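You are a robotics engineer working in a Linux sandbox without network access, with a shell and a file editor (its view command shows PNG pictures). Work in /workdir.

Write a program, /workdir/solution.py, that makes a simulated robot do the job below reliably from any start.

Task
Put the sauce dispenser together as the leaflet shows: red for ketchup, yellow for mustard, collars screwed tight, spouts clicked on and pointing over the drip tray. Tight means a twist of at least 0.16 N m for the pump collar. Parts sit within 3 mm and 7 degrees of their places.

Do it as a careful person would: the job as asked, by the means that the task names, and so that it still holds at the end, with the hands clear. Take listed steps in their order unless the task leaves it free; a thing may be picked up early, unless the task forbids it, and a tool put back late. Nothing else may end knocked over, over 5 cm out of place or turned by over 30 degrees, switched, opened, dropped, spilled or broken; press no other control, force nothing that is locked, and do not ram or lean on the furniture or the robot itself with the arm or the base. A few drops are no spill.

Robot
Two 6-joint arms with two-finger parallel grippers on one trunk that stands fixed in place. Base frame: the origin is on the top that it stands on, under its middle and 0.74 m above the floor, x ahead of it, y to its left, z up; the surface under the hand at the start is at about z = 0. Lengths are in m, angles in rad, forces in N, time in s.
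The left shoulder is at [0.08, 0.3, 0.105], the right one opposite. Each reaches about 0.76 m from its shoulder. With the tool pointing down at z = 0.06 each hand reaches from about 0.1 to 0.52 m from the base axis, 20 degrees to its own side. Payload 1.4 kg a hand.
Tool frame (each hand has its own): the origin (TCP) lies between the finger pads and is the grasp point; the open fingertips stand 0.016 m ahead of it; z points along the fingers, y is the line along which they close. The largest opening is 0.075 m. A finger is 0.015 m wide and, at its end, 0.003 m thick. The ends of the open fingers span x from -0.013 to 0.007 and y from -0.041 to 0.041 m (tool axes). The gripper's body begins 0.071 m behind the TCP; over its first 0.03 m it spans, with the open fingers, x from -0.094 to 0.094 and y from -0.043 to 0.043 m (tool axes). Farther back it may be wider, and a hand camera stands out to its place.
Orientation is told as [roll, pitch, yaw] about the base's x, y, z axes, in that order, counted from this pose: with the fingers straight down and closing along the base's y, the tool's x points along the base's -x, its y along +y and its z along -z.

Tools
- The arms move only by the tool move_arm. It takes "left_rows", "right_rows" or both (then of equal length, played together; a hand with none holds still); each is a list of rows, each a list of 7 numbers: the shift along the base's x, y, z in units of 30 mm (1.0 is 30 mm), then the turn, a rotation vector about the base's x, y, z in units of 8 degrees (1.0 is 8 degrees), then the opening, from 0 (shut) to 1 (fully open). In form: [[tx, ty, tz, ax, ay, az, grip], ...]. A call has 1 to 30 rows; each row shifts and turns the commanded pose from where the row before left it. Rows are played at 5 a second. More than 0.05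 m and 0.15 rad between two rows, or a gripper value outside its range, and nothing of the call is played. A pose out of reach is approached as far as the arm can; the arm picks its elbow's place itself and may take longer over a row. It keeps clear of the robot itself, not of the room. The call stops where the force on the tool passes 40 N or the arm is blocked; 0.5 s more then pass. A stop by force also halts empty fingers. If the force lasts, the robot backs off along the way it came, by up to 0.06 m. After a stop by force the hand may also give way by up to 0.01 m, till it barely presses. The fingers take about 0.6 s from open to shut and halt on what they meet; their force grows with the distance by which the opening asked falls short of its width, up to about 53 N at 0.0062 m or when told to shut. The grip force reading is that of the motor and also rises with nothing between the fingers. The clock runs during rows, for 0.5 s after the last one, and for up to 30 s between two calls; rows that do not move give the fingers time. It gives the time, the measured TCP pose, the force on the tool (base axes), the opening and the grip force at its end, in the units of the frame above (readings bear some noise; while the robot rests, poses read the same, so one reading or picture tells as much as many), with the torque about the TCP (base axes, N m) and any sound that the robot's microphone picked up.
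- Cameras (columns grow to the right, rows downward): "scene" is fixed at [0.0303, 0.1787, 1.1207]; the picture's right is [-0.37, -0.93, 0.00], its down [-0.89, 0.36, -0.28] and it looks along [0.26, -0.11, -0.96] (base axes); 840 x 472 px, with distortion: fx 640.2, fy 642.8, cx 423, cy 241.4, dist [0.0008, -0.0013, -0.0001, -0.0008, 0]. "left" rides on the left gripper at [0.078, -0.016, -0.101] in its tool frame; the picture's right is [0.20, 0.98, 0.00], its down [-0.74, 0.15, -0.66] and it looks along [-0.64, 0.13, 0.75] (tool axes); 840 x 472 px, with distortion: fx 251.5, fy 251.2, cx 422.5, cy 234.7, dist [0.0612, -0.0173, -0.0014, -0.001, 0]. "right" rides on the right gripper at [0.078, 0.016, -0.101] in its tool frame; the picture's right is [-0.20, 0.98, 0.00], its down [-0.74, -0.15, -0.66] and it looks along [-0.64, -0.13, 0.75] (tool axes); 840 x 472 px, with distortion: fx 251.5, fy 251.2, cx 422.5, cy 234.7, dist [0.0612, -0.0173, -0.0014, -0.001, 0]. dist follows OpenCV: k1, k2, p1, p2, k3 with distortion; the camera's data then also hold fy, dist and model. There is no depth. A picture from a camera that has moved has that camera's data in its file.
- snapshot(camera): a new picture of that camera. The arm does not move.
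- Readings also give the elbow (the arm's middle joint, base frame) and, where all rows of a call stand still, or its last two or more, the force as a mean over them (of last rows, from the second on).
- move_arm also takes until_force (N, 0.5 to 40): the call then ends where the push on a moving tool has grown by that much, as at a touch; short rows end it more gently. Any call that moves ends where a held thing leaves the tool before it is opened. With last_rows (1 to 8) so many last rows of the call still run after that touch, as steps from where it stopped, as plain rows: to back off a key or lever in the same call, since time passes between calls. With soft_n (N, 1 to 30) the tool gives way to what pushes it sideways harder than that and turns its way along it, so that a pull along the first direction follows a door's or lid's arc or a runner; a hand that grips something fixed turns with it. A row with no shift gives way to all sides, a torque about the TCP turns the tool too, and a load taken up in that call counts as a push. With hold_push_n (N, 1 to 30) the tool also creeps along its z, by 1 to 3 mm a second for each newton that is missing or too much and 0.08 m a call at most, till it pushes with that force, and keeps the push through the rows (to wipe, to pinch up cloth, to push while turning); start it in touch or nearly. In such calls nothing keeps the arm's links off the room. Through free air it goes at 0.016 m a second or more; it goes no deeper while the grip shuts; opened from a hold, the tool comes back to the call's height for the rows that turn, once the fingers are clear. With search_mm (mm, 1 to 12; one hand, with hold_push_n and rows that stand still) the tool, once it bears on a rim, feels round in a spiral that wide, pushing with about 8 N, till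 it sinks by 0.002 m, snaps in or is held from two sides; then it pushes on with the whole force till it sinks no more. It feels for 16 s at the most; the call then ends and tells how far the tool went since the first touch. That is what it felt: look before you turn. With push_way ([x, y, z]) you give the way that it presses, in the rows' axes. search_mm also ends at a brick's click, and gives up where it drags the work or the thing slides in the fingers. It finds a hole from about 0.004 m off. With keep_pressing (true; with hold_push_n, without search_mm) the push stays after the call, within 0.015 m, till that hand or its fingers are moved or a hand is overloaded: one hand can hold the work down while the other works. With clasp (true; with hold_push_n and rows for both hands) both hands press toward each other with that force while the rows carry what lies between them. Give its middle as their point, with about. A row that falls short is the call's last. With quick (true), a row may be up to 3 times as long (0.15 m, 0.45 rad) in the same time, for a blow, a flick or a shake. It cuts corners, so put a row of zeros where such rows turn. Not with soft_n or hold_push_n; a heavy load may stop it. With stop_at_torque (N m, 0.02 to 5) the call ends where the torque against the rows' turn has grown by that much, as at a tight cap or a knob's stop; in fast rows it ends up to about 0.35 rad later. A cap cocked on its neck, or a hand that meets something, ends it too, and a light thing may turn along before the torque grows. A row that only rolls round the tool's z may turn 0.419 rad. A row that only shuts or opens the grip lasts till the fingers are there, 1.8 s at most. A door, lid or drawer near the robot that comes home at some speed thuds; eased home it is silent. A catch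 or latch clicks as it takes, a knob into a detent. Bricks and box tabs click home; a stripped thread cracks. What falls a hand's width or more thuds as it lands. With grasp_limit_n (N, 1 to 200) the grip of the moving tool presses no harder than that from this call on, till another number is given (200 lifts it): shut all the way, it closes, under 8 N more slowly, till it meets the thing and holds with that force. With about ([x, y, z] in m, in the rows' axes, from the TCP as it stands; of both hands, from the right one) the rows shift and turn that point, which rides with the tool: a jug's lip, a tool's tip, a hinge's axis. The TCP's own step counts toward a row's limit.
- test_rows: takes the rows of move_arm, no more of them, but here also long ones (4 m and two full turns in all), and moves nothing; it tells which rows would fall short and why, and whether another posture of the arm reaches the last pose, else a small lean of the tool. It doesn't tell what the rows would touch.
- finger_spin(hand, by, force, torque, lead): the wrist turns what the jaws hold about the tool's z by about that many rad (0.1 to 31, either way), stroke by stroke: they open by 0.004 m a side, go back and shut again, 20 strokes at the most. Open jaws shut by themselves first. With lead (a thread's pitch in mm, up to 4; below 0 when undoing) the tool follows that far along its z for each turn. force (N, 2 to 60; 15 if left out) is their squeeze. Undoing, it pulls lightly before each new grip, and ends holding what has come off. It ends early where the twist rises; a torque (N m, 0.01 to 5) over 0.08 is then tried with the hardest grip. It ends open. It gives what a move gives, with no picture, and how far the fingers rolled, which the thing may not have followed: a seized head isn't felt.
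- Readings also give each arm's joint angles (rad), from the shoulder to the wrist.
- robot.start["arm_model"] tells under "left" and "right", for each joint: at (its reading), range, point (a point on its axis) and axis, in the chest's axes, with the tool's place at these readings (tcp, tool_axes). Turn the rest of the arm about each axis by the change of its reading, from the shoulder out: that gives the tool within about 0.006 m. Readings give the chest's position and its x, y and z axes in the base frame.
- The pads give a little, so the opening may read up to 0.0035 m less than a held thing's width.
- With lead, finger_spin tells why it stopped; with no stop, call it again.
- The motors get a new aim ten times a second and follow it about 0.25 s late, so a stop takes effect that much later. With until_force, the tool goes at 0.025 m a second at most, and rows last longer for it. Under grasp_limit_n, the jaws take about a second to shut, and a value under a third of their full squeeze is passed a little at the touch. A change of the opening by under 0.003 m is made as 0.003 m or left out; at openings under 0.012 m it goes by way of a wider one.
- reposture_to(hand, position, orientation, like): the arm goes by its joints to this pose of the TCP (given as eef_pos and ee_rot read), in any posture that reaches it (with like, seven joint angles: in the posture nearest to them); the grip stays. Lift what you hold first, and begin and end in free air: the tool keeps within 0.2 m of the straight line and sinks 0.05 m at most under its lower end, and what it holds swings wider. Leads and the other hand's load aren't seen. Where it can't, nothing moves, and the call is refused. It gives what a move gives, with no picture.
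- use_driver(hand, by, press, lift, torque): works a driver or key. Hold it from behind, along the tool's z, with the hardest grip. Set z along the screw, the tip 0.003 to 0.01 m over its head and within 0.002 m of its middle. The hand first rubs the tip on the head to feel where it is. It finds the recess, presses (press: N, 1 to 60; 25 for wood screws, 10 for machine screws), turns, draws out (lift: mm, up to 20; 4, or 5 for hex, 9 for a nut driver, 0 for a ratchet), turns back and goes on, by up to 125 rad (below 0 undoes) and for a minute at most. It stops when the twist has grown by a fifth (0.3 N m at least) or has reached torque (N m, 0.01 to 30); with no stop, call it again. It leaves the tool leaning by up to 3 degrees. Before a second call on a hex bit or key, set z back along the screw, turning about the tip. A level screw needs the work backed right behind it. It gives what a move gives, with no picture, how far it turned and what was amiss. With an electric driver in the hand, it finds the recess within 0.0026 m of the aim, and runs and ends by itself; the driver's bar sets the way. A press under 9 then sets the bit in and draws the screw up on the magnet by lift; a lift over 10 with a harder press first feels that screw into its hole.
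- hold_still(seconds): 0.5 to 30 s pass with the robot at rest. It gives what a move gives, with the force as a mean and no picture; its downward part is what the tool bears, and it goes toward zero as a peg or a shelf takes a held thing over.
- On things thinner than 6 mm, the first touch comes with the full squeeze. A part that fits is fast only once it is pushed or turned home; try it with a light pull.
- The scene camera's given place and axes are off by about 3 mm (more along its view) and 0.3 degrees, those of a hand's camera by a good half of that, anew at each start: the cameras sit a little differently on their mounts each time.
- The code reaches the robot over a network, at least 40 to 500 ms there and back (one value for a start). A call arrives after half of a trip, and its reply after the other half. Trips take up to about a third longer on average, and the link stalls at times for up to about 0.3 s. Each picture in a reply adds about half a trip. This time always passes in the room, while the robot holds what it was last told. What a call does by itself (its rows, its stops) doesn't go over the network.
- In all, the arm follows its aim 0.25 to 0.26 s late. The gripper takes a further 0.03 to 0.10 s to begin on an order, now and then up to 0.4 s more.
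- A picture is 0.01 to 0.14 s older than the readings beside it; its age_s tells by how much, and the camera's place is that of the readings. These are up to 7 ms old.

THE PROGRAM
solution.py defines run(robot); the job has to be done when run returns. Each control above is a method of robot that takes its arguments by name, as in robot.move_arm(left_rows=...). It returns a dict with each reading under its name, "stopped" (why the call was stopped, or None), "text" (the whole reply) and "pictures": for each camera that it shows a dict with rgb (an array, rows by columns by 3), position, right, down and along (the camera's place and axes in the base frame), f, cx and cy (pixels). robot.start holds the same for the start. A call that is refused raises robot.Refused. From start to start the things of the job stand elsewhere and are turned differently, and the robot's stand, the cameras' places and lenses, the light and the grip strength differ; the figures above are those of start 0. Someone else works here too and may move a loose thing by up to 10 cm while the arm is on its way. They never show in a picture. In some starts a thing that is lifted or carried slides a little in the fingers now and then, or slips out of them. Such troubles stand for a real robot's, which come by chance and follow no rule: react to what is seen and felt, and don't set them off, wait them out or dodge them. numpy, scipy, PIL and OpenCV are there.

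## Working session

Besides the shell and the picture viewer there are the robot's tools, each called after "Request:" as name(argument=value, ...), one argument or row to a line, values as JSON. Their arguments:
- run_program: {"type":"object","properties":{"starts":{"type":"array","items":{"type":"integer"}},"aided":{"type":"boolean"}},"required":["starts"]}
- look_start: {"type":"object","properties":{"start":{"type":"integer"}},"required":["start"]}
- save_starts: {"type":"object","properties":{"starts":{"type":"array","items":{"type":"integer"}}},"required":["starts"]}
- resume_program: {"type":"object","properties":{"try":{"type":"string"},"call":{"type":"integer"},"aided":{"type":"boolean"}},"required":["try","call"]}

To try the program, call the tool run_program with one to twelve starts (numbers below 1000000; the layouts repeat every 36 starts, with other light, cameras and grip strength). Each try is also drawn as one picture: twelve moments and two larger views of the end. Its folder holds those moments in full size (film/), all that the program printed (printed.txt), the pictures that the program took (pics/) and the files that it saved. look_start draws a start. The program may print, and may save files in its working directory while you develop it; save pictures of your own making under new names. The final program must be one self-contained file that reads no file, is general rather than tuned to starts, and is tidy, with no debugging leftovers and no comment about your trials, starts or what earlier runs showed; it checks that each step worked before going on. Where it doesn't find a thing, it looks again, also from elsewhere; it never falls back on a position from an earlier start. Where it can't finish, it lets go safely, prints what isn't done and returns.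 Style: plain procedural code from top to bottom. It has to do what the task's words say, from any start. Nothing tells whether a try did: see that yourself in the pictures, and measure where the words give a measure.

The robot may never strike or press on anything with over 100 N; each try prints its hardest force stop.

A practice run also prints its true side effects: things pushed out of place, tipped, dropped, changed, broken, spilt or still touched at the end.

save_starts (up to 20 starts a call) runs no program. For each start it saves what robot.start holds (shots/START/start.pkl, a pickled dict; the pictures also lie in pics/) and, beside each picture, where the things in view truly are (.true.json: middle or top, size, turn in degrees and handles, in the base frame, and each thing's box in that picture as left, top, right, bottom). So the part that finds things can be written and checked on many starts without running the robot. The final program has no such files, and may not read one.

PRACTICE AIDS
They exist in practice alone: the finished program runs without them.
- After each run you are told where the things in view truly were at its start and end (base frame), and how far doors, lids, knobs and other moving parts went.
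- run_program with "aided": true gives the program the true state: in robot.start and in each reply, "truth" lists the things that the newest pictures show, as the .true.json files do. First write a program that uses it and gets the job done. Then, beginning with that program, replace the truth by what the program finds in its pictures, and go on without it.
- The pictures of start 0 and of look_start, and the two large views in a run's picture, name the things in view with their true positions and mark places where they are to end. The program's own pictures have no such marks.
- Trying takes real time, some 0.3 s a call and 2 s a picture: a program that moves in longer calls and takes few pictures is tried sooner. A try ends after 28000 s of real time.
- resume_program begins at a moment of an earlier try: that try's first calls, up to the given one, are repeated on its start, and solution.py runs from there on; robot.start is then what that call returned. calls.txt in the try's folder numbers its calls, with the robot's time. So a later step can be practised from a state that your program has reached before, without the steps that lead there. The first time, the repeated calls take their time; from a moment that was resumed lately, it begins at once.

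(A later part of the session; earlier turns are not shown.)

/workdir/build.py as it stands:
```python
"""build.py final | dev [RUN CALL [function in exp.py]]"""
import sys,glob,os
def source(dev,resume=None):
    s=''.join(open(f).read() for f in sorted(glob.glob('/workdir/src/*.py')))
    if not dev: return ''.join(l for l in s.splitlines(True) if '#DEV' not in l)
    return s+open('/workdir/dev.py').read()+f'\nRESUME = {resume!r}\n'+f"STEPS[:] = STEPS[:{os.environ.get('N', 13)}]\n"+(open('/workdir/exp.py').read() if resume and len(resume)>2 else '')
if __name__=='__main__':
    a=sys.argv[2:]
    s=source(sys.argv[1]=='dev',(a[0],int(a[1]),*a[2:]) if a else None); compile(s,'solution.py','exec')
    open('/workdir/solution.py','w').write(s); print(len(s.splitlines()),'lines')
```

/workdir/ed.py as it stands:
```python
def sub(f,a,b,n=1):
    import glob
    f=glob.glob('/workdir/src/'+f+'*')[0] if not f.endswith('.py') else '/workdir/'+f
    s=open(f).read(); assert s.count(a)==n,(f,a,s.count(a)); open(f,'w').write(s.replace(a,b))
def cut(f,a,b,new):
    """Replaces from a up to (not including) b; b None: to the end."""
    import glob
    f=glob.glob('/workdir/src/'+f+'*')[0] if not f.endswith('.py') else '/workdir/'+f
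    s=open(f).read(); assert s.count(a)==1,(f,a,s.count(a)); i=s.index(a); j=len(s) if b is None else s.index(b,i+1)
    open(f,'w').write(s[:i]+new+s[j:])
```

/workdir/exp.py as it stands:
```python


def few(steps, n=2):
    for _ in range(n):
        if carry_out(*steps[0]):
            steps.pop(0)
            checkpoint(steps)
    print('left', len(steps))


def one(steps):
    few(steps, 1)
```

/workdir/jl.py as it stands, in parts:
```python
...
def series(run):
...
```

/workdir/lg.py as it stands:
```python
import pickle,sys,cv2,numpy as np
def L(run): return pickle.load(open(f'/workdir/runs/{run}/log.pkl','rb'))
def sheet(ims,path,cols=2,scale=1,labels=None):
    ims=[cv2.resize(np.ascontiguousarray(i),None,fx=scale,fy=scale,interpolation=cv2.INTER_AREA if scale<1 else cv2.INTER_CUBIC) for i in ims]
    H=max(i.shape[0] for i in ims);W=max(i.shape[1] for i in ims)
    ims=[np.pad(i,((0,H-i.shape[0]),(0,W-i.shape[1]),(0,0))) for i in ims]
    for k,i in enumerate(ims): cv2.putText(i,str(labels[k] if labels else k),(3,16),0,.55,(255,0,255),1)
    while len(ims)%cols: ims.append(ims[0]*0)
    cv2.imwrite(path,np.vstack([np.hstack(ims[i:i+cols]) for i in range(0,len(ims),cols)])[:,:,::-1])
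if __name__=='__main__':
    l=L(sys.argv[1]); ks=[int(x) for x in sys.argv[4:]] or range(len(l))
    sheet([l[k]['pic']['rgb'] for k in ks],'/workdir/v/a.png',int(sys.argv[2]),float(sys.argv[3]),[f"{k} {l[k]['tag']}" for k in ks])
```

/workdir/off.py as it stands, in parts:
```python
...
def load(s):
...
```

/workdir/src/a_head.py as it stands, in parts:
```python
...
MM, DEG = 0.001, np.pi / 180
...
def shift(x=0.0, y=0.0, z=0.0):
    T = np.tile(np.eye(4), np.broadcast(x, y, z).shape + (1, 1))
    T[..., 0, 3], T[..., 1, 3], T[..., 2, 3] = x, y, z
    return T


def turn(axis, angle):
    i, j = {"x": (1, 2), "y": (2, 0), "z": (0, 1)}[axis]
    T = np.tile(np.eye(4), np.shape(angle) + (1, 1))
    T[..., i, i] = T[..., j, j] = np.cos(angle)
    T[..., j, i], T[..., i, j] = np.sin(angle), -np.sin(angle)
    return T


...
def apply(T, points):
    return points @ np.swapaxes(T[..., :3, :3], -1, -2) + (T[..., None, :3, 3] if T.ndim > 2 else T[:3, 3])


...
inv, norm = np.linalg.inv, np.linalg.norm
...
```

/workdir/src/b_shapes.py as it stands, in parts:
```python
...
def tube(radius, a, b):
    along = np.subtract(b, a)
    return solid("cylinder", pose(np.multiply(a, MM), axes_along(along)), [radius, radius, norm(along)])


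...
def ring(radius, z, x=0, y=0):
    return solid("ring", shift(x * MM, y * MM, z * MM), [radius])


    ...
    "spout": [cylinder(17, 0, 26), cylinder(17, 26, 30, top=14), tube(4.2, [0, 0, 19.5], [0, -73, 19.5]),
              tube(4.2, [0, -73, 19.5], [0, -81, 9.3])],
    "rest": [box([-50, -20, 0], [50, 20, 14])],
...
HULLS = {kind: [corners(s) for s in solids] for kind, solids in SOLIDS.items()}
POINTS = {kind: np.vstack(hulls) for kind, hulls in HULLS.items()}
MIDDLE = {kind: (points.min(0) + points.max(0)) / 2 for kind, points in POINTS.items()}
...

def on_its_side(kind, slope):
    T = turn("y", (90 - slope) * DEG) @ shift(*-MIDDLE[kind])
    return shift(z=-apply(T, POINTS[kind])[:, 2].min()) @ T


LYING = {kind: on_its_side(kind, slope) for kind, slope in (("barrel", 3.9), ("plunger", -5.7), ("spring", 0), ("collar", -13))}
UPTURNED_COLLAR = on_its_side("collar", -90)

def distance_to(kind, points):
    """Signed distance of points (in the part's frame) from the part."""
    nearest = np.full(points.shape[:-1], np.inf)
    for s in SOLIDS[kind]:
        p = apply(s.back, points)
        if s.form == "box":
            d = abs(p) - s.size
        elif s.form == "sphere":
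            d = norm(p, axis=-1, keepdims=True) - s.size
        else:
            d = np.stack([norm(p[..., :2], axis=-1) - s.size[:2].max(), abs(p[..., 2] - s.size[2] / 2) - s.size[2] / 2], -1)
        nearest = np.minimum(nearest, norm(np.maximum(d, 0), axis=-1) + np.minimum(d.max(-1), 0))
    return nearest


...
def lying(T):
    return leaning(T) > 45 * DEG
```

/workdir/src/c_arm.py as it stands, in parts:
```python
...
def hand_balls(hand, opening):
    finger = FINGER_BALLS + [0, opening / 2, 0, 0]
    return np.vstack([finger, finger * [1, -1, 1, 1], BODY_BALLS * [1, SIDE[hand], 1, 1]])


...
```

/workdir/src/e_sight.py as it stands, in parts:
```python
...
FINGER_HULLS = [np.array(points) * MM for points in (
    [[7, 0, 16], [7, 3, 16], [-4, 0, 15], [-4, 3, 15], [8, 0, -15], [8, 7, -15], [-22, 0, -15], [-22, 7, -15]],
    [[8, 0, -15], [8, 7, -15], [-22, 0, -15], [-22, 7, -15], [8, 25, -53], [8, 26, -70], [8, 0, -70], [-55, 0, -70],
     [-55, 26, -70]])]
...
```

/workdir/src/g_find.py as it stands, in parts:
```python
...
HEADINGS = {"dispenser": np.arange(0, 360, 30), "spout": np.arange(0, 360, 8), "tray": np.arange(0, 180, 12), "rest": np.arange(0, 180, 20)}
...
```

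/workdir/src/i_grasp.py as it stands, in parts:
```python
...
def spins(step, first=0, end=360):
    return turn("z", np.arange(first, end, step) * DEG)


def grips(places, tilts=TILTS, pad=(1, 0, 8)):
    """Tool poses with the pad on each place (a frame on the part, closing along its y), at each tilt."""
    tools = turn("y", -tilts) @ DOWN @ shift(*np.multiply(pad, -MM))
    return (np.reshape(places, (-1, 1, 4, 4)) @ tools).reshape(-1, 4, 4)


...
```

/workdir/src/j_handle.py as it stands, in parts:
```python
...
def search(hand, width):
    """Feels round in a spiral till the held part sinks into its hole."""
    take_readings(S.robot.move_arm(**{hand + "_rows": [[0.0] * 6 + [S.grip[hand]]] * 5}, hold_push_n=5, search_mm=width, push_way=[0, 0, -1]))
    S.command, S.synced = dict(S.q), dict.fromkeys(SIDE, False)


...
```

```bash
cd /workdir && python3 - <<'EOF'
import glob,re,numpy as np,os
np.set_printoptions(precision=1,suppress=True,linewidth=200)
R={}
for d in sorted(glob.glob('runs/0[234]*_start*')):
    if int(d[5:8])<29: continue
    kind=None
    for l in open(d+'/dbg.txt'):
        if 'PICK' in l: kind=l.split()[3]
        if '  seated' in l:
            m=re.search(r'seated ([0-9.]+) \[([^]]*)\]',l); R.setdefault(kind,[]).append((d[5:],l.split()[0],float(m.group(1)),np.array(m.group(2).split(),float)))
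        if 'searched' in l and kind=='spring': print(d,l[:90].strip())
for k,rs in R.items():
    M=np.array([r[2] for r in rs]);O=np.array([r[3] for r in rs])
    print(k,len(rs),'match lowest',np.sort(M)[:6]*10,'z range',np.sort(O[:,2])[[0,1,2,-3,-2,-1]],'tilt max',np.sort(np.hypot(O[:,3],O[:,4]))[-4:])
EOF
```

```text
runs/029_start23 [594 900s]   searched True [  3.784   3.153 -19.214] (array([  4. ,   7. , -25.2]), 2)Traceback (most recent call last):
  File "<stdin>", line 7, in <module>
FileNotFoundError: [Errno 2] No such file or directory: 'runs/030_start12/dbg.txt'
```

```bash
cd /workdir && cat > t.py <<'EOF'
import pickle,numpy as np
from numpy.linalg import norm
ramp=lambda v,a,b:np.clip((v-a)/(b-a),0,1)
rows=[r for r in pickle.load(open('/workdir/v/rows.pkl','rb')) if r[2]=='spring']
def old(ray,rng):
    random=np.random.default_rng(0)
    errors=(0.7*random.standard_t(4,(1500,3))+2.5*random.standard_t(4,(1500,1))*ray); odds=np.ones(1500)
    def step(met):
        nonlocal odds
        true=met+errors
        odds=odds*(0.1+ramp(norm(true[:,:2],axis=1)/1.1,.6,1.2))/(1+((true[:,2]+.5)/1.2)**2)**2
        ch=(norm(errors[:300,None,:2]-errors[:,:2],axis=2)<1.1)@odds
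        return -np.r_[errors[ch.argmax(),:2],odds@errors[:,2]/odds.sum()]
    return step
def new(sc,off,across,p,N=8000):
  def make(ray,rng):
    random=np.random.default_rng(0)
    errors=(across*random.standard_t(4,(N,3))+2.5*random.standard_t(4,(N,1))*ray); odds=np.ones(N)
    def step(met):
        nonlocal odds
        true=met+errors
        odds=odds*(0.1+ramp(norm(true[:,:2],axis=1)/1.1,.6,1.2))/(1+((true[:,2]+off)/sc)**2)**p
        likely=errors[random.choice(N,300,p=odds/odds.sum())]
        ch=(norm(likely[:,None,:2]-likely[:,:2],axis=2)<1.1).sum(1)
        return -np.r_[likely[ch.argmax(),:2],likely[:,2].mean()]
    return step
  return make
def sim(make):
    rng=np.random.default_rng(1); out=[]
    for run,n,k,ok,ray,rel,met,tilt in rows:
        if ok: continue
        for rep in range(6):
            step=make(ray,rng); m=met.copy(); dz=met[2]-rel[2]
            for t in range(1,10):
                aim=step(m); m=np.r_[aim[:2]+.4*rng.normal(size=2),rel[2]+dz+.2*rng.normal()]
                if norm(m[:2]-rel[:2]+.2*rng.normal(size=2))<1.15: break
            out.append(t)
    out=np.array(out); return out.mean().round(2),(out>3).mean().round(3),(out>6).mean().round(3)
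print('old',sim(old))
for a in [(1.2,.5,.7,2),(1.2,0,.7,2),(.8,0,.7,2),(.8,0,.6,2),(1.,0,.6,2),(1,.2,.6,2),(1,.2,.5,2),(1.5,.2,.6,2)]: print(a,sim(new(*a)))
EOF
python3 t.py
```

```text
old (np.float64(3.01), np.float64(0.303), np.float64(0.141))
(1.2, 0.5, 0.7, 2) (np.float64(2.95), np.float64(0.288), np.float64(0.121))
(1.2, 0, 0.7, 2) (np.float64(2.52), np.float64(0.232), np.float64(0.076))
(0.8, 0, 0.7, 2) (np.float64(2.7), np.float64(0.268), np.float64(0.096))
(0.8, 0, 0.6, 2) (np.float64(2.75), np.float64(0.253), np.float64(0.116))
(1.0, 0, 0.6, 2) (np.float64(2.73), np.float64(0.283), np.float64(0.101))
(1, 0.2, 0.6, 2) (np.float64(2.8), np.float64(0.273), np.float64(0.136))
(1, 0.2, 0.5, 2) (np.float64(2.76), np.float64(0.253), np.float64(0.116))
(1.5, 0.2, 0.6, 2) (np.float64(2.75), np.float64(0.268), np.float64(0.116))
```

```bash
cd /workdir && python3 - <<'EOF'
import glob,re,numpy as np,os
np.set_printoptions(precision=1,suppress=True,linewidth=200)
R={};tries=[]
for d in sorted(glob.glob('runs/0[234]*_start*')):
    if int(d[5:8])<29 or not os.path.exists(d+'/dbg.txt'): continue
    kind=None;c=0
    for l in open(d+'/dbg.txt'):
        if 'PICK' in l: kind=l.split()[3];c=0
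        if '  seated' in l:
            m=re.search(r'seated ([0-9.]+) \[([^]]*)\]',l); R.setdefault(kind,[]).append((d[5:],l.split()[0],float(m.group(1)),np.array(m.group(2).split(),float)))
        if 'searched' in l and kind=='spring': print(d,l[:90].strip())
        if '  sunk' in l and kind=='spring': c+=1
        if 'DONE spring' in l: tries.append(c)
print(np.bincount(tries))
for k,rs in R.items():
    M=np.array([r[2] for r in rs]);O=np.array([r[3] for r in rs])
    print(k,len(rs),'match lowest',np.sort(M)[:6]*10,'z range',np.sort(O[:,2])[[0,1,2,-3,-2,-1]],'tilt max',np.sort(np.hypot(O[:,3],O[:,4]))[-4:])
EOF
cat >> t.py <<'EOF'
def new2(sc,off,across,p,floor,N=6000,zs=1):
  def make(ray,rng):
    random=np.random.default_rng(0)
    errors=(across*random.standard_t(4,(N,3))+2.5*random.standard_t(4,(N,1))*ray); odds=np.ones(N)
    def step(met):
        nonlocal odds
        true=met+errors
        odds=odds*(floor+ramp(norm(true[:,:2],axis=1)/1.1,.6,1.2))
        w=odds/(1+((true[:,2]+off)/sc)**2)**p
        likely=errors[random.choice(N,400,p=w/w.sum())]
        ch=(norm(likely[:,None,:2]-likely[:,:2],axis=2)<1.1).sum(1)
        return -np.r_[likely[ch.argmax(),:2],likely[:,2].mean()]
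    return step
  return make
for a in [(1.2,0,.7,2,.1),(.8,0,.7,2,.1),(.8,0,.7,3,.1),(1,0,.6,3,.1),(.8,0,.6,2,.1),(.8,0,.5,3,.1),(1,0,.6,3,.03),(1,0,.6,3,.3),(1,-.2,.6,3,.1)]: print(a,sim(new2(*a)))
EOF
sed -i '/^for a in \[(1.2,.5/d' t.py; python3 t.py
```

```text
runs/029_start23 [594 900s]   searched True [  3.784   3.153 -19.214] (array([  4. ,   7. , -25.2]), 2)
runs/036_start44 [421 718s]   searched False [ 2.144  4.239 -1.391] (array([ 3.1,  1.8, -6.4]), 0)
runs/036_start44 [435 751s]   searched False [ 1.922  2.142 -0.634] (array([ 3.6,  2.4, -6.7]), 1)
runs/036_start48 [354 597s]   searched True [  2.645  -1.13  -24.706] (array([  6.3,  -1. , -28.7]), 1)
runs/036_start76 [365 561s]   searched False [ 9.629 -6.243 -1.335] (array([ 5.8, -2.1, -6.5]), 1)
runs/036_start76 [381 592s]   searched True [ -0.989  -0.159 -22.541] (array([ -2.2,  -0.4, -29.6]), 8)
runs/041_start100 [420 565s]   searched True [  2.319  -3.154 -23.176] (array([  3. ,  -3.4, -29.2]), 2)
runs/041_start97 [454 674s]   searched False [ 5.297 -2.714 -4.446] (array([ 6.4, -5.8, -9.5]), 1)
runs/041_start97 [473 710s]   searched False [ 7.591 -5.522 -5.811] (array([  8.6,  -7.7, -11.9]), 9)
runs/041_start97 [500 752s]   searched False [ 4.228 -5.217 -5.437] (array([  6.2,  -6.4, -12.7]), 19)
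[ 0 51 22  3  2  3  1  1  1]
tray 56 match lowest [6.2 6.5 6.6 6.7 6.8 6.9] z range [-7.6 -5.  -2.7  3.   3.8  4. ] tilt max [1.  1.8 2.2 2.8]
barrel 88 match lowest [7.2 7.3 7.3 7.3 7.3 7.4] z range [-0.7 -0.6 -0.6  0.8  0.9  1.1] tilt max [0.6 0.7 0.7 0.9]
plunger 82 match lowest [4.2 8.3 8.4 8.5 8.7 8.7] z range [-9.5 -0.9 -0.7  1.   1.1  1.1] tilt max [0.6 0.6 0.8 7.4]
collar 82 match lowest [6.3 6.4 6.5 6.5 6.6 6.6] z range [-1.2 -1.2 -1.   0.9  0.9  1. ] tilt max [1.5 1.6 1.8 1.8]
spout 79 match lowest [6.4 6.5 6.5 6.6 6.6 6.6] z range [-1.8 -1.4 -1.   0.8  0.8  1. ] tilt max [1.  1.  1.1 2.1]
old (np.float64(3.01), np.float64(0.303), np.float64(0.141))
(1.2, 0, 0.7, 2, 0.1) (np.float64(2.68), np.float64(0.242), np.float64(0.111))
(0.8, 0, 0.7, 2, 0.1) (np.float64(2.68), np.float64(0.253), np.float64(0.101))
(0.8, 0, 0.7, 3, 0.1) (np.float64(2.41), np.float64(0.207), np.float64(0.071))
(1, 0, 0.6, 3, 0.1) (np.float64(2.67), np.float64(0.258), np.float64(0.096))
(0.8, 0, 0.6, 2, 0.1) (np.float64(2.66), np.float64(0.258), np.float64(0.096))
(0.8, 0, 0.5, 3, 0.1) (np.float64(2.69), np.float64(0.268), np.float64(0.096))
(1, 0, 0.6, 3, 0.03) (np.float64(2.71), np.float64(0.253), np.float64(0.096))
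(1, 0, 0.6, 3, 0.3) (np.float64(2.72), np.float64(0.268), np.float64(0.096))
(1, -0.2, 0.6, 3, 0.1) (np.float64(2.61), np.float64(0.253), np.float64(0.086))
```

```bash
cd /workdir && grep -n "LYING\|UPTURNED\|lying(\|may_lie\|\.holds\|snaps" src/*.py dev.py exp.py | cut -c1-190; sed -n 150,251p src/e_sight.py
```

```text
src/b_shapes.py:76:LYING = {kind: on_its_side(kind, slope) for kind, slope in (("barrel", 3.9), ("plunger", -5.7), ("spring", 0), ("collar", -13))}
src/b_shapes.py:77:UPTURNED_COLLAR = on_its_side("collar", -90)
src/b_shapes.py:156:    return SimpleNamespace(kind=kind, colour=colour, T=np.eye(4), state="loose", place=None, may_lie=False, sought=False)
src/b_shapes.py:172:def lying(T):
src/d_motion.py:11:    S.snaps += "snap" in reply["text"] or "click" in reply["text"]
src/d_motion.py:20:    S.robot, S.snaps, S.scene_error, S.room = robot, 0, np.zeros(6), np.ones(MAP_SIZE)
src/e_sight.py:86:    return view_of(camera, S.robot.snapshot(camera=camera)["pictures"][camera])
src/g_find.py:69:                    if not (k == 1 and thing is S.dispenser and sought and sought.kind == "tray" and sought.may_lie):
src/g_find.py:118:            if thing.kind in HEADINGS or lying(T):
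src/g_find.py:168:    doubt = [3.5, 3.5, lift, 0.01, 0.01, 5 if thing.kind in HEADINGS or lying(thing.T) else 0.01]
src/g_find.py:179:    if thing.may_lie and thing.kind in LYING:
src/g_find.py:180:        series.append(turn("z", np.arange(0, 360, 15) * DEG) @ LYING[thing.kind])
src/g_find.py:181:    if thing.may_lie and thing.kind == "collar":
src/g_find.py:182:        series.append(UPTURNED_COLLAR[None])
src/g_find.py:186:    if thing.kind == "tray" and thing.may_lie:
src/g_find.py:188:    if not thing.may_lie:
src/g_find.py:202:    for rank, start in enumerate(likely_poses(views, thing)[:14 if thing is S.dispenser else 10 if thing.may_lie else 5]):
src/g_find.py:248:def lose(thing, may_lie=True):
src/g_find.py:251:    thing.state, thing.may_lie, thing.sought = "loose", may_lie, False
src/i_grasp.py:116:    return {hand: ways_to_hold(hand, thing, T, rise, PARTS[thing.kind].holds) for hand in SIDE}
src/i_grasp.py:159:            poses = shift(*place) @ (np.r_[poses, spins(60) @ LYING[thing.kind]] if thing.kind in LYING and lying(thing.T) else poses)
src/j_handle.py:56:        for angle in (0, np.pi) if lying(before) and thing.kind != "spring" else (0,):
src/j_handle.py:165:    log("PICK", thing.kind, hand, round(plan.cost, 2), "tilt", round(np.arccos(-plan.take[2, 2]) / DEG), round(np.arccos(-plan.put[2, 2]) / DEG), "at", thing.T[:2, 3], "t
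src/j_handle.py:525:    spout, snaps = S.held[hand], S.snaps
src/j_handle.py:531:        if S.snaps > snaps:
src/j_handle.py:534:    need(S.snaps > snaps, "the spout doesn't click on")
src/j_handle.py:607:        for hold in PARTS["collar"].holds[::2]:
src/k_job.py:38:        lose(thing, may_lie=False)
src/k_job.py:71:        if thing.may_lie and park(OTHER[hand]):
dev.py:31:            if name != 'snapshot' and (note or r['stopped']):
dev.py:33:            if r.get('truth') and name == 'snapshot':
        seen &= sharp_edges(thing.kind, local, steps, eye)
    seen[seen] = ~hides(thing.kind, local[seen], eye)
    seen[seen] = ~in_the_way(view, points[seen], thing)
    if seen.sum() < 8:
        return None
    points, pixels, normals = points[seen], pixels[seen], normals[seen]
    pull = np.stack([((project(view, points + 1e-5 * e) - pixels) * normals).sum(1) / 1e-5 for e in np.eye(3)], 1)
    offsets, strength = edge_offsets(view, pixels, normals, reach, thing.kind in SHINY)
    return SimpleNamespace(J=np.c_[pull, np.cross(points - pivot, pull)], offsets=offsets, strength=strength,
                           points=points, pixels=pixels, normals=normals, spacing=np.minimum(length[seen] / 3, 1))


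def all_edges(view, things, pivot, reach):
    found = [terms for terms in (edge_terms(view, thing, pivot, reach) for thing in things) if terms]
    return found and SimpleNamespace(**{name: np.concatenate([getattr(t, name) for t in found]) for name in vars(found[0])})


def edge_scorer(view, things):
    """The things' visible edge points, and a function that rates pixels for them by the edges that the picture has near there."""
    terms = all_edges(view, things, np.zeros(3), 2)
    if not terms:
        return np.zeros((0, 3)), lambda pixels: pixels.sum((-1, -2))
    dx, dy = (cv2.Sobel(view.image, -1, *d) / 8 for d in ((1, 0), (0, 1)))
    maps = [cv2.GaussianBlur(np.minimum(norm(dx * np.cos(a) + dy * np.sin(a), axis=2), 8), (0, 0), 3) for a in np.arange(4) * np.pi / 4]
    maps = np.array([m - across for m, across in zip(maps, maps[2:] + maps[:2])]) * ~view.robot
    bins = np.round(np.arctan2(terms.normals[::2, 1], terms.normals[::2, 0]) * 4 / np.pi).astype(int) % 4

    def rate(pixels):
        x, y = np.moveaxis(np.clip(pixels, 0, np.array(maps.shape[:0:-1]) - 1).astype(int), -1, 0)
        return maps[bins, y, x] @ terms.spacing[::2]

    return terms.points[::2], rate


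def confirmed(found):
    """The share of the expected edges that the picture shows."""
    return sum(t.spacing @ ((abs(t.offsets) < 0.9) & (t.strength > 2.5)) for t in found) / (1 + sum(t.spacing.sum() for t in found))


def robust(terms, residuals, reach):
    return terms.spacing * np.minimum(terms.strength / 8, 1) ** 2 / 0.6 ** 2 / (1 + (residuals / (0.35 * reach)) ** 2) ** 2


def refine(view, things, frame, doubt, start=np.zeros(6), reaches=(5, 3, 2, 2)):
    """The motion that lays the things, moved as one, over the picture's edges.

    doubt is the spread of its shift (mm) and turn (degrees) in the frame's axes, about the
    frame's origin. Also gives the share of the expected edges that the picture then confirms.
    """
    axes = np.kron(np.eye(2), frame[:3, :3])
    swell = SWELL.get(things[0].kind, 0.25)
    belief = block_diag(axes @ np.diag(np.multiply(doubt, [MM] * 3 + [DEG] * 3) ** -2) @ axes.T, swell ** -2)
    moved, x, match = SimpleNamespace(**vars(view)), np.array(start), 0.0
    for reach in reaches:
        moved.T = frame @ inv(nudged(frame, x)) @ view.T
        terms = all_edges(moved, things, frame[:3, 3], reach)
        if not terms:
            break
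        J, step = np.c_[terms.J, np.ones(len(terms.J))], np.zeros(7)
        for _ in range(4):
            weighted = J.T * robust(terms, terms.offsets - J @ step, reach) * TRUST
            step = np.linalg.solve(weighted @ J + belief, weighted @ terms.offsets - belief @ np.r_[x, 0])
        terms.offsets -= np.clip(step[6], -2 * swell, 2 * swell)
        x, match = x + step[:6], confirmed([terms])
    return nudged(frame, x) @ inv(frame), match


def likely_starts(view, things, frame, doubt):
    """Of many motions within about twice the doubt, some unlike ones that lay the things over edges."""
    points, rate = edge_scorer(view, things)
    spread = np.where(np.greater(doubt, 1), doubt, 0) * ([2 * MM] * 3 + [2 * DEG] * 3)
    steps = np.random.default_rng(0).normal(size=(4000, 6)) * spread @ np.kron(np.eye(2), frame[:3, :3].T)

    def pixels_after(steps):
        return project(view, points + steps[:, None, :3] + np.cross(steps[:, None, 3:], points - frame[:3, 3]))

    merits = np.concatenate([rate(pixels_after(some)) for some in np.split(steps, 20)])
    steps = steps[np.argsort(-merits)[:150 if len(points) else 0]]
    pixels, chosen = pixels_after(steps), []
    for k in range(len(steps)):
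        if len(chosen) < 8 and all(norm(pixels[k] - pixels[other], axis=1).mean() > 5 for other in chosen):
            chosen.append(k)
    return steps[chosen]


def refit(view, things, frame, doubt, start, enough=0.65, reaches=(7, 4, 2, 2)):
    """refine(), but where the fit is poor it is tried again from other starts."""
    fits = [refine(view, things, frame, doubt, start, reaches)]
    if fits[0][1] < enough:
        fits += [refine(view, things, frame, np.multiply(doubt, 2), other, reaches) for other in likely_starts(view, things, frame, doubt)]
        log("    refit", things[0].kind, np.round([fit[1] for fit in fits], 2))  #DEV
    best = max(fits, key=lambda fit: fit[1])
    return best if best[1] > fits[0][1] + 0.05 else fits[0]


def fit_near(view, thing, nominal, frame, doubt, enough=0.55):
    """Fits the thing to the picture, from where it is believed to be and drawn toward the nominal pose."""
    start = difference(thing.T @ inv(nominal) @ frame, frame)
    thing.T = nominal
    motion, match = refit(view, [thing], frame, doubt, start, enough)
    thing.T = motion @ nominal
    return match
```

```bash
cd /workdir && sed -n 1,62p src/d_motion.py; sed -n 97,150p dev.py; cat t4.py
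```

```text
# ---------------------------------------------------------------- moving

def read_pose(reply, hand):
    axes = Rotation.from_euler("xyz", reply[hand + "_ee_rot"]).as_matrix()
    return pose(reply[hand + "_eef_pos"], axes) @ DOWN


def take_readings(reply):
    S.reply = reply
    S.snaps += "snap" in reply["text"] or "click" in reply["text"]
    for hand in SIDE:
        S.q[hand] = solve_joints(hand, read_pose(reply, hand))
        S.opening[hand] = reply[hand + "_opening"]
        if S.held[hand]:
            S.held[hand].T = tool_now(hand) @ S.held[hand].in_hand


def begin(robot):
    S.robot, S.snaps, S.scene_error, S.room = robot, 0, np.zeros(6), np.ones(MAP_SIZE)
    S.things, S.missing, S.ghosts, S.failed = [], [new_thing(*wanted) for wanted in WANTED], [], []
    S.dispenser = S.missing[0]
    S.q, S.opening, S.held, S.synced = {}, {}, dict.fromkeys(SIDE), dict.fromkeys(SIDE, False)
    S.grip = dict.fromkeys(SIDE, 1.0)
    S.kick = {hand: np.array([KICK, KICK]) for hand in SIDE}
    S.calibration = {hand: np.zeros(15) for hand in SIDE}
    S.slack = {hand: np.eye(4) for hand in SIDE}  # what the last picture showed of an arm's remaining error
    take_readings(robot.start)
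    S.home, S.command = dict(S.q), dict(S.q)
    S.mount = {hand: inv(read_pose(robot.start, hand)) @ camera_pose(robot.start["pictures"][hand]) for hand in SIDE}


def tool_now(hand):
    return tool_at(hand, S.q[hand])


def rows_through(hand, commands):
    """Rows of move_arm that take the commanded joint angles through the given ones."""
    rows, before = [], S.command[hand]
    for q in np.clip(commands, JOINT_LOW + 0.004, JOINT_HIGH - 0.004):
        for count in range(1, 200):
            poses = links(hand, np.linspace(before, q, count + 1))[-1]
            shifts = np.diff(poses[:, :3, 3], axis=0)
            turns = Rotation.from_matrix(poses[1:, :3, :3] @ np.swapaxes(poses[:-1, :3, :3], 1, 2)).as_rotvec()
            if norm(shifts, axis=1).max() < 0.048 and norm(turns, axis=1).max() < 0.145:
                break
        rows += np.c_[shifts / 0.03, turns / (8 * DEG), [S.grip[hand]] * count].tolist()
        before = q
    S.command[hand] = before
    return rows


def send(hand, commands, **options):
    """Plays joint commands. False if the call was cut short; the command is then no longer known."""
    rows = rows_through(hand, commands)
    for k in range(0, len(rows), 30):
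        take_readings(S.robot.move_arm(**{hand + "_rows": rows[k:k + 30]}, **options))
        astray = k + 30 >= len(rows) and abs(S.q[hand] - S.command[hand]).max() > 0.35
        if S.reply["stopped"] or "would meet" in S.reply["text"] or astray:
            S.command, S.synced = dict(S.q), dict.fromkeys(SIDE, False)
            return False
    return True
_run = run


def run(robot):
    D.out = open('dbg.txt', 'w')
    robot = Rec(robot)
    try:
        if RESUME:
            resumed(robot, *RESUME)
        else:
            _run(robot)
    except Exception:
        log(_tb.format_exc())
        print(_tb.format_exc()[-600:])
    log('cpu', round(_time.process_time() - D.t0), 'rss', __import__('resource').getrusage(0).ru_maxrss // 1000)
    dump()


def resume(robot, run, n):
    """Takes up the state that an earlier try had at its checkpoint at call n."""
    lg = _pickle.load(open(f'/workdir/runs/{run}/log.pkl', 'rb'))
    D.first = lg.get('first') or lg['calls'][0][2]
    at, steps, state = [p for p in lg['points'] if p[0] <= n][-1]
    S.failed = []
    vars(S).update(state)
    for t in S.things + S.missing:
        vars(t).setdefault('sought', False)
    set_room(np.unpackbits(state['room']).reshape(MAP_SIZE) > 0)
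    D.n, S.robot = n, robot
    take_readings(robot.start)
    if at != n:
        S.command, S.synced = dict(S.q), dict.fromkeys(SIDE, False)
        S.grip = {h: S.opening[h] / FULL_OPENING for h in SIDE}
    return steps


def resumed(robot, run, n, then=None):
    steps = resume(robot, run, n)
    if then:
        return globals()[then](steps)
    while steps and carry_out(*steps[0]):
        steps.pop(0)
        checkpoint(steps)
    for hand in SIDE:
        park(hand)
    print('left', steps)
from show import *
import show
def state_at(run,n):
    lg=logof(run); m=[m for m in lg['views'] if m['n']<=n][-1]; v=restore(run,lg,m)
    st=[p for p in lg['points'] if p[0]<=n][-1][2]; set_room(np.unpackbits(st['room']).reshape(MAP_SIZE)>0)
    for h in SIDE: S.held[h]=next((t for t in S.things if t.state=='held'),None) if m['held'][h] else None
    S.failed=[]
    return v,lg
if __name__=='__main__':
  for n in (117,152):
    v,lg=state_at('040_start43',n); hand='left'; t=S.held[hand]
    print(n,S.q, t.T[:3,3], clearance(hand,S.q[hand][None],S.opening[hand],other_arm=True))
    for spot in list(free_spots(t))[:60]:
        c,tool=ways_to_hold(hand,t,spot,LIFT,inv(t.in_hand)[None])
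        if np.isfinite(c[0]):
            q=joints_for(hand,shift(z=LIFT)@tool[0]); 
            print(spot[:2,3],round(heading(spot)/DEG),c.round(1),q.round(2),(clearance(hand,q[None],S.opening[hand],other_arm=True)/MM).round(),(clearance(hand,q[None],S.opening[hand])/MM).round(),find_path(hand,q) is not None)
```

```bash
cd /workdir && grep -n "FINGER_HULLS" -B1 -A6 src/e_sight.py | head -40; sed -n 1,75p src/f_plan.py
```

```text
3-
4:FINGER_HULLS = [np.array(points) * MM for points in (
5-    [[7, 0, 16], [7, 3, 16], [-4, 0, 15], [-4, 3, 15], [8, 0, -15], [8, 7, -15], [-22, 0, -15], [-22, 7, -15]],
6-    [[8, 0, -15], [8, 7, -15], [-22, 0, -15], [-22, 7, -15], [8, 25, -53], [8, 26, -70], [8, 0, -70], [-55, 0, -70],
7-     [-55, 26, -70]])]
8-BODY_HULL = corners(box([-94, -48, -110], [8, 48, -63]))
9-
10-
--
49-            tool = view.T @ inv(nudged(S.mount[hand], S.calibration[hand][9:]))
50:            fingers = [(hull + [0, S.opening[hand] / 2, 0]) * [1, s, 1] for hull in FINGER_HULLS for s in (-1, 1)]
51-            for hull in fingers + [BODY_HULL]:
52-                paint(mask, project(view, apply(tool, hull)))
53-            centres, radii = centres[:6], radii[:6]
54-        else:
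55-            radii = radii + np.where(np.arange(len(radii)) < ARM_BALL_COUNT, 15, 8) * MM
56-        groups.append((centres, radii))


# ---------------------------------------------------------------- keeping clear

CELL, MAP_CORNER, MAP_SIZE = 0.01, np.array([0, -0.9, 0.005]), (100, 180, 36)
VOXELS = np.stack(np.indices(MAP_SIZE), -1) * CELL + MAP_CORNER
SURFACE_BALLS = {kind: np.insert(outline(kind, np.array([1, 0.3, 0.5]))[0][::5], 3, 2 * MM, axis=1) for kind in SHAPES}


def gap_to_things(centres, radii, skip=None):
    """For each ball, the gap to the nearest thing on the table; gaps over 6 cm aren't told apart."""
    radii = np.broadcast_to(radii, centres.shape[:-1])
    cells = np.clip(np.round((centres - MAP_CORNER) / CELL).astype(int), 0, np.subtract(MAP_SIZE, 1))
    gap = S.room[tuple(np.moveaxis(cells, -1, 0))] + norm(centres - MAP_CORNER - cells * CELL, axis=-1) - CELL - radii
    for thing in S.things:
        near = norm(centres - middle_of(thing), axis=-1) < RADIUS[thing.kind] + radii + 0.06
        if thing is not skip and thing.state != "held" and near.any():
            gap[near] = np.minimum(gap[near], distance_to(thing.kind, apply(inv(thing.T), centres[near])) - radii[near])
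    return np.minimum(gap, 0.06)


def gap_between(centres, radii, others, other_radii):
    squares = (centres ** 2).sum(-1)[..., None] - 2 * centres @ np.swapaxes(others, -1, -2) + (others ** 2).sum(-1)[..., None, :]
    return (np.sqrt(np.maximum(squares, 0)) - radii[:, None] - other_radii).min((-1, -2))


def gap_to_arm(hand, q, centres, radii, count=None):
    """The gap between balls and the given arm, or its first so many balls."""
    others, sizes = arm_balls(hand, q, hand_balls(hand, FULL_OPENING))
    return gap_between(centres, radii, others[:count], sizes[:count])


def gap_to_other_arm(hand, q, centres, radii):
    """The gap between an arm's balls and the other arm at q, less a margin; the forearm needs a wide one."""
    margins = np.full(len(radii), 25 * MM)
    margins[len(LINK_BALLS[0]):ARM_BALL_COUNT - 1] = 70 * MM
    return gap_to_arm(OTHER[hand], q, centres, radii + margins)


def clearance(hand, q, opening, skip=None, other_arm=False, at_work=False):
    """For each row of joint readings, the least gap between the arm (with what it holds) and all else.

    at_work, what it holds is left out, and the nearness of the table counts for less.
    """
    on_tool, held = hand_balls(hand, opening), S.held[hand]
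    on_tool[2 * len(FINGER_BALLS):, 3] += 5 * MM
    if held and not at_work:
        on_tool = np.vstack([on_tool, np.c_[apply(held.in_hand, SURFACE_BALLS[held.kind][:, :3]), SURFACE_BALLS[held.kind][:, 3]]])
    centres, radii = arm_balls(hand, q, on_tool)
    gap = gap_between(centres[:, ARM_BALL_COUNT:], radii[ARM_BALL_COUNT:], centres[:, :6], radii[:6] + 15 * MM)
    if other_arm:
        gap = np.minimum(gap, gap_to_other_arm(hand, S.q[OTHER[hand]], centres, radii))
    centres, radii = centres[:, 2:], radii[2:]
    gap = np.minimum(gap, gap_between(centres, radii, TRUNK_BALLS[:, :3], TRUNK_BALLS[:, 3] + 8 * MM))
    gap = np.minimum(gap, gap_to_arm(OTHER[hand], S.q[OTHER[hand]], centres, radii + 40 * MM, 2))
    over_table = (centres[..., 2] - radii + 2 * MM) * (4 if at_work else 1)
    return np.minimum(gap, np.minimum(over_table, gap_to_things(centres, radii, skip)).min(1))


def leg(a, b):
    return np.linspace(a, b, int(abs((b - a) * [1.5, 1.5, 1, 0.7, 0.6, 0.4]).max() / 0.04) + 2)


TUCKED = np.array([0, -0.75, 1.75, 1.2, 0, 0])
JOINT_LIFTS = np.pad([[0, 0], [-0.15, 0], [-0.2, 0.15], [-0.35, 0], [-0.45, 0.35], [-0.6, 0], [0, -0.3], [-0.2, -0.4], [-0.8, 0.4],
                      [-1, 0.3], [-1.3, 0.6]], ((0, 0), (1, 3)))
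TOOL_LIFTS = shift(*np.array([[0, 0, 30], [0, 0, 60], [0, 0, 95], [0, 0, 130], [-50, 0, 20], [-50, 0, 70],
                              [30, 0, 120], [-30, 0, 120], [0, 30, 120], [0, -30, 120]]).T * MM)


def ways_out(hand, q):
    """Joint readings that may lie in freer air than q."""
    lifted = joints_for(hand, TOOL_LIFTS @ tool_at(hand, q))
    return np.clip(np.vstack([q + JOINT_LIFTS, lifted[joint_room(lifted) > 0], np.r_[q[0], TUCKED[1:]]]),
                   np.minimum(JOINT_LOW + 0.05, q), np.maximum(JOINT_HIGH - 0.05, q))
```

```bash
cd /workdir && cat > e.py <<'EOF'
from ed import *
cut('b_', 'def on_its_side', 'def distance_to', '''def toppled(kind, angle, dip=0):
    """The pose in which a part rests on the table once it has tipped over by the angle, and rolled by dip."""
    T = turn("x", dip * DEG) @ turn("y", angle * DEG) @ shift(z=-MIDDLE[kind][2])
    return shift(z=-apply(T, POINTS[kind])[:, 2].min()) @ T


TOPPLED = {kind: [toppled(kind, *angles) for angles in ways] for kind, ways in {
    "barrel": [[86.1]], "plunger": [[95.7]], "spring": [[90]], "collar": [[103], [180]], "spout": [[90, 9], [-90, 9], [180]]}.items()}


''')
sub('b_', "tube(4.2, [0, -73, 19.5], [0, -81, 9.3])],", "tube(4.2, [0, -73, 19.5], [0, -81, 9.3]), ring(7.2, 0)],")
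sub('g_', '''    if thing.may_lie and thing.kind in LYING:
        series.append(turn("z", np.arange(0, 360, 15) * DEG) @ LYING[thing.kind])
    if thing.may_lie and thing.kind == "collar":
        series.append(UPTURNED_COLLAR[None])
''', '''    for T in TOPPLED.get(thing.kind, []) if thing.may_lie else []:
        series.append(turn("z", HEADINGS.get(thing.kind, np.arange(0, 360 if abs(T[2, 2]) < 0.5 else 1, 15)) * DEG) @ T)
''')
sub('i_', '''            poses = shift(*place) @ (np.r_[poses, spins(60) @ LYING[thing.kind]] if thing.kind in LYING and lying(thing.T) else poses)
''', '''            poses = shift(*place) @ np.concatenate([poses] + [spins(60) @ T for T in TOPPLED.get(thing.kind, []) if lying(thing.T)])
''')
EOF
python3 e.py; cat > t.py <<'EOF'
from show import *
np.set_printoptions(precision=1,suppress=True,linewidth=200)
print([apply(T,POINTS['spout'])[[0,24,-1,-30],2]/MM for T in TOPPLED['spout']], [np.sort(apply(TOPPLED['spout'][0],h)[:,2])[0]/MM for h in HULLS['spout']])
rng=np.random.default_rng(0)
w=rng.dirichlet([.25]*8,3000); fing=w@FINGER_HULLS[0]
def nozzle_gap(hold):
    g=1
    for op in (34,40,48,56):
        for s in (-1,1):
            p=apply(hold,(fing+[0,op*MM/2,0])*[1,s,1])
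            d=np.hypot(p[:,0],p[:,2]-.0195)-.0042
            g=min(g,d[p[:,1]<0].min()) if (p[:,1]<0).any() else g
    return g/MM
side=TOPPLED['spout'][0]
def floor(T,hold,op):
    return min(apply(T@hold,(FINGER_HULLS[0]+[0,op*MM/2,0])*[1,s,1])[:,2].min() for s in (-1,1))/MM
for z,pad in [(7,(1,0,8)),(7,(1,0,11)),(8,(1,0,11)),(9,(1,0,11)),(6,(1,0,11))]:
  for spin in (-25,-20,-15,-10,10,15,20,25):
    out=[]
    for flip in (0,180):
      for tilt in (-45,45):
        h=grips(shift(z=z*MM)@turn('z',(spin+flip)*DEG),np.array([tilt*DEG]),pad)[0]
        t=side@h
        if t[2,2]<0: out.append((flip,tilt,'tilt %.0f closing %.0f'%(np.arccos(-t[2,2])/DEG,np.arcsin(t[2,1])/DEG),'cam' if t[2,0]<0 else 'body','gap %.1f'%nozzle_gap(h),'floor %.1f up %.1f'%(floor(side,h,54),floor(np.eye(4),h,54))))
    if spin in (-20,-10,10,20): print(z,pad,spin,out)
EOF
python3 t.py
```

```text
[array([0.4, 0.4, 8.3, 5.3]), array([33.9, 33.9,  0.1,  4.7]), array([30. ,  4. , 20.2,  7.9])] [np.float64(0.0), np.float64(0.0), np.float64(1.4277684471807728), np.float64(0.14248047503310352)]
7 (1, 0, 8) -20 [(0, 45, 'tilt 46 closing -11', 'body', 'gap -2.7', 'floor 2.9 up -2.9'), (180, -45, 'tilt 46 closing 11', 'cam', 'gap 2.9', 'floor 1.5 up -1.5')]
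7 (1, 0, 8) -10 [(0, 45, 'tilt 45 closing -1', 'body', 'gap -4.1', 'floor 8.0 up -2.9'), (180, -45, 'tilt 45 closing 1', 'cam', 'gap 0.7', 'floor 6.6 up -1.5')]
7 (1, 0, 8) 10 [(0, 45, 'tilt 48 closing 19', 'body', 'gap -4.1', 'floor -0.8 up -2.9'), (180, -45, 'tilt 48 closing -19', 'cam', 'gap -4.0', 'floor -2.1 up -1.5')]
7 (1, 0, 8) 20 [(0, 45, 'tilt 52 closing 29', 'body', 'gap -4.2', 'floor -5.0 up -2.9'), (180, -45, 'tilt 52 closing -29', 'cam', 'gap -4.1', 'floor -6.2 up -1.5')]
7 (1, 0, 11) -20 [(0, 45, 'tilt 46 closing -11', 'body', 'gap -1.2', 'floor 5.0 up -0.8'), (180, -45, 'tilt 46 closing 11', 'cam', 'gap 2.7', 'floor 3.6 up 0.6')]
7 (1, 0, 11) -10 [(0, 45, 'tilt 45 closing -1', 'body', 'gap -3.9', 'floor 10.1 up -0.8'), (180, -45, 'tilt 45 closing 1', 'cam', 'gap 0.6', 'floor 8.7 up 0.6')]
7 (1, 0, 11) 10 [(0, 45, 'tilt 48 closing 19', 'body', 'gap -4.1', 'floor 1.2 up -0.8'), (180, -45, 'tilt 48 closing -19', 'cam', 'gap -4.0', 'floor -0.1 up 0.6')]
7 (1, 0, 11) 20 [(0, 45, 'tilt 52 closing 29', 'body', 'gap -4.1', 'floor -3.1 up -0.8'), (180, -45, 'tilt 52 closing -29', 'cam', 'gap -4.1', 'floor -4.4 up 0.6')]
8 (1, 0, 11) -20 [(0, 45, 'tilt 46 closing -11', 'body', 'gap -1.1', 'floor 5.0 up 0.2'), (180, -45, 'tilt 46 closing 11', 'cam', 'gap 2.0', 'floor 3.6 up 1.6')]
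8 (1, 0, 11) -10 [(0, 45, 'tilt 45 closing -1', 'body', 'gap -4.0', 'floor 10.1 up 0.2'), (180, -45, 'tilt 45 closing 1', 'cam', 'gap -0.1', 'floor 8.7 up 1.6')]
8 (1, 0, 11) 10 [(0, 45, 'tilt 48 closing 19', 'body', 'gap -4.0', 'floor 1.2 up 0.2'), (180, -45, 'tilt 48 closing -19', 'cam', 'gap -4.1', 'floor -0.1 up 1.6')]
8 (1, 0, 11) 20 [(0, 45, 'tilt 52 closing 29', 'body', 'gap -4.0', 'floor -3.1 up 0.2'), (180, -45, 'tilt 52 closing -29', 'cam', 'gap -4.1', 'floor -4.4 up 1.6')]
9 (1, 0, 11) -20 [(0, 45, 'tilt 46 closing -11', 'body', 'gap -1.3', 'floor 5.0 up 1.2'), (180, -45, 'tilt 46 closing 11', 'cam', 'gap 1.4', 'floor 3.6 up 2.6')]
9 (1, 0, 11) -10 [(0, 45, 'tilt 45 closing -1', 'body', 'gap -4.1', 'floor 10.1 up 1.2'), (180, -45, 'tilt 45 closing 1', 'cam', 'gap -0.8', 'floor 8.7 up 2.6')]
9 (1, 0, 11) 10 [(0, 45, 'tilt 48 closing 19', 'body', 'gap -4.0', 'floor 1.2 up 1.2'), (180, -45, 'tilt 48 closing -19', 'cam', 'gap -4.1', 'floor -0.1 up 2.6')]
9 (1, 0, 11) 20 [(0, 45, 'tilt 52 closing 29', 'body', 'gap -4.1', 'floor -3.1 up 1.2'), (180, -45, 'tilt 52 closing -29', 'cam', 'gap -4.0', 'floor -4.4 up 2.6')]
6 (1, 0, 11) -20 [(0, 45, 'tilt 46 closing -11', 'body', 'gap -1.1', 'floor 5.0 up -1.8'), (180, -45, 'tilt 46 closing 11', 'cam', 'gap 3.4', 'floor 3.6 up -0.4')]
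6 (1, 0, 11) -10 [(0, 45, 'tilt 45 closing -1', 'body', 'gap -4.0', 'floor 10.1 up -1.8'), (180, -45, 'tilt 45 closing 1', 'cam', 'gap 1.5', 'floor 8.7 up -0.4')]
6 (1, 0, 11) 10 [(0, 45, 'tilt 48 closing 19', 'body', 'gap -4.1', 'floor 1.2 up -1.8'), (180, -45, 'tilt 48 closing -19', 'cam', 'gap -4.1', 'floor -0.1 up -0.4')]
6 (1, 0, 11) 20 [(0, 45, 'tilt 52 closing 29', 'body', 'gap -4.1', 'floor -3.1 up -1.8'), (180, -45, 'tilt 52 closing -29', 'cam', 'gap -4.2', 'floor -4.4 up -0.4')]
```

```bash
cd /workdir && python3 - <<'EOF'
s=open('t.py').read().split('for z,pad in')[0]
open('t.py','w').write(s+'''
up=TOPPLED['spout'][2]
def body(T,h):
    b=hand_balls('left',.054); return (apply(T@h,b[24:,:3])[:,2]-b[24:,3]).min()/MM-3
for z in (7,8):
 for spin in (155,160):
  for tilt in (-36,-39,-42,-45):
    h=grips(shift(z=z*MM)@turn('z',spin*DEG),np.array([tilt*DEG]),(1,0,11))[0]
    print(z,spin,tilt,'gap %.1f floors %.1f %.1f body %.1f %.1f'%(nozzle_gap(h),floor(side,h,54),floor(np.eye(4),h,54),body(side,h),body(np.eye(4),h)))
for z in (7,):
 for spin in (-9,171,-20,160):
  for tilt in (-141,-135,-129,129,135,141):
    h=grips(shift(z=z*MM)@turn('z',spin*DEG),np.array([tilt*DEG]),(1,0,11))[0]
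    if (side@h)[2,2]<0: print(z,spin,tilt,'gap %.1f floors %.1f %.1f body %.1f %.1f'%(nozzle_gap(h),floor(side,h,54),floor(up,h,54),body(side,h),body(up,h)))
''')
EOF
python3 t.py
```

```text
[array([0.4, 0.4, 8.3, 5.3]), array([33.9, 33.9,  0.1,  4.7]), array([30. ,  4. , 20.2,  7.9])] [np.float64(0.0), np.float64(0.0), np.float64(1.4277684471807728), np.float64(0.14248047503310352)]
7 155 -36 gap 3.0 floors 1.2 0.8 body -5.6 13.2
7 155 -39 gap 3.3 floors 1.2 0.7 body 1.7 7.0
7 155 -42 gap 3.6 floors 1.2 0.7 body 8.9 0.8
7 155 -45 gap 3.7 floors 1.2 0.6 body 16.1 -5.5
7 160 -36 gap 1.9 floors 3.6 0.8 body -4.1 13.2
7 160 -39 gap 2.1 floors 3.6 0.7 body 3.3 7.0
7 160 -42 gap 2.4 floors 3.6 0.7 body 10.7 0.8
7 160 -45 gap 2.7 floors 3.6 0.6 body 18.0 -5.5
8 155 -36 gap 2.5 floors 1.2 1.8 body -5.6 14.2
8 155 -39 gap 2.7 floors 1.2 1.7 body 1.7 8.0
8 155 -42 gap 2.9 floors 1.2 1.7 body 8.9 1.8
8 155 -45 gap 3.1 floors 1.2 1.6 body 16.1 -4.5
8 160 -36 gap 1.2 floors 3.6 1.8 body -4.1 14.2
8 160 -39 gap 1.6 floors 3.6 1.7 body 3.3 8.0
8 160 -42 gap 1.8 floors 3.6 1.7 body 10.7 1.8
8 160 -45 gap 2.0 floors 3.6 1.6 body 18.0 -4.5
7 -9 129 gap 2.7 floors 9.3 16.6 body 36.5 -2.1
7 -9 135 gap 3.0 floors 9.2 16.6 body 21.7 10.5
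7 -9 141 gap 3.3 floors 9.2 16.7 body 6.7 23.0
7 171 -141 gap 2.3 floors 10.6 15.3 body -8.1 42.5
7 171 -135 gap 1.8 floors 10.6 15.2 body 4.5 27.7
7 171 -129 gap 1.3 floors 10.7 15.2 body 17.0 12.8
7 -20 129 gap 4.4 floors 3.7 16.6 body 39.0 -2.1
7 -20 135 gap 4.8 floors 3.6 16.6 body 24.5 10.5
7 -20 141 gap 5.2 floors 3.6 16.7 body 9.8 23.0
7 160 -141 gap 4.6 floors 5.0 15.3 body -13.4 42.5
7 160 -135 gap 3.9 floors 5.0 15.2 body -1.0 27.7
7 160 -129 gap 3.3 floors 5.1 15.2 body 11.3 12.8
```

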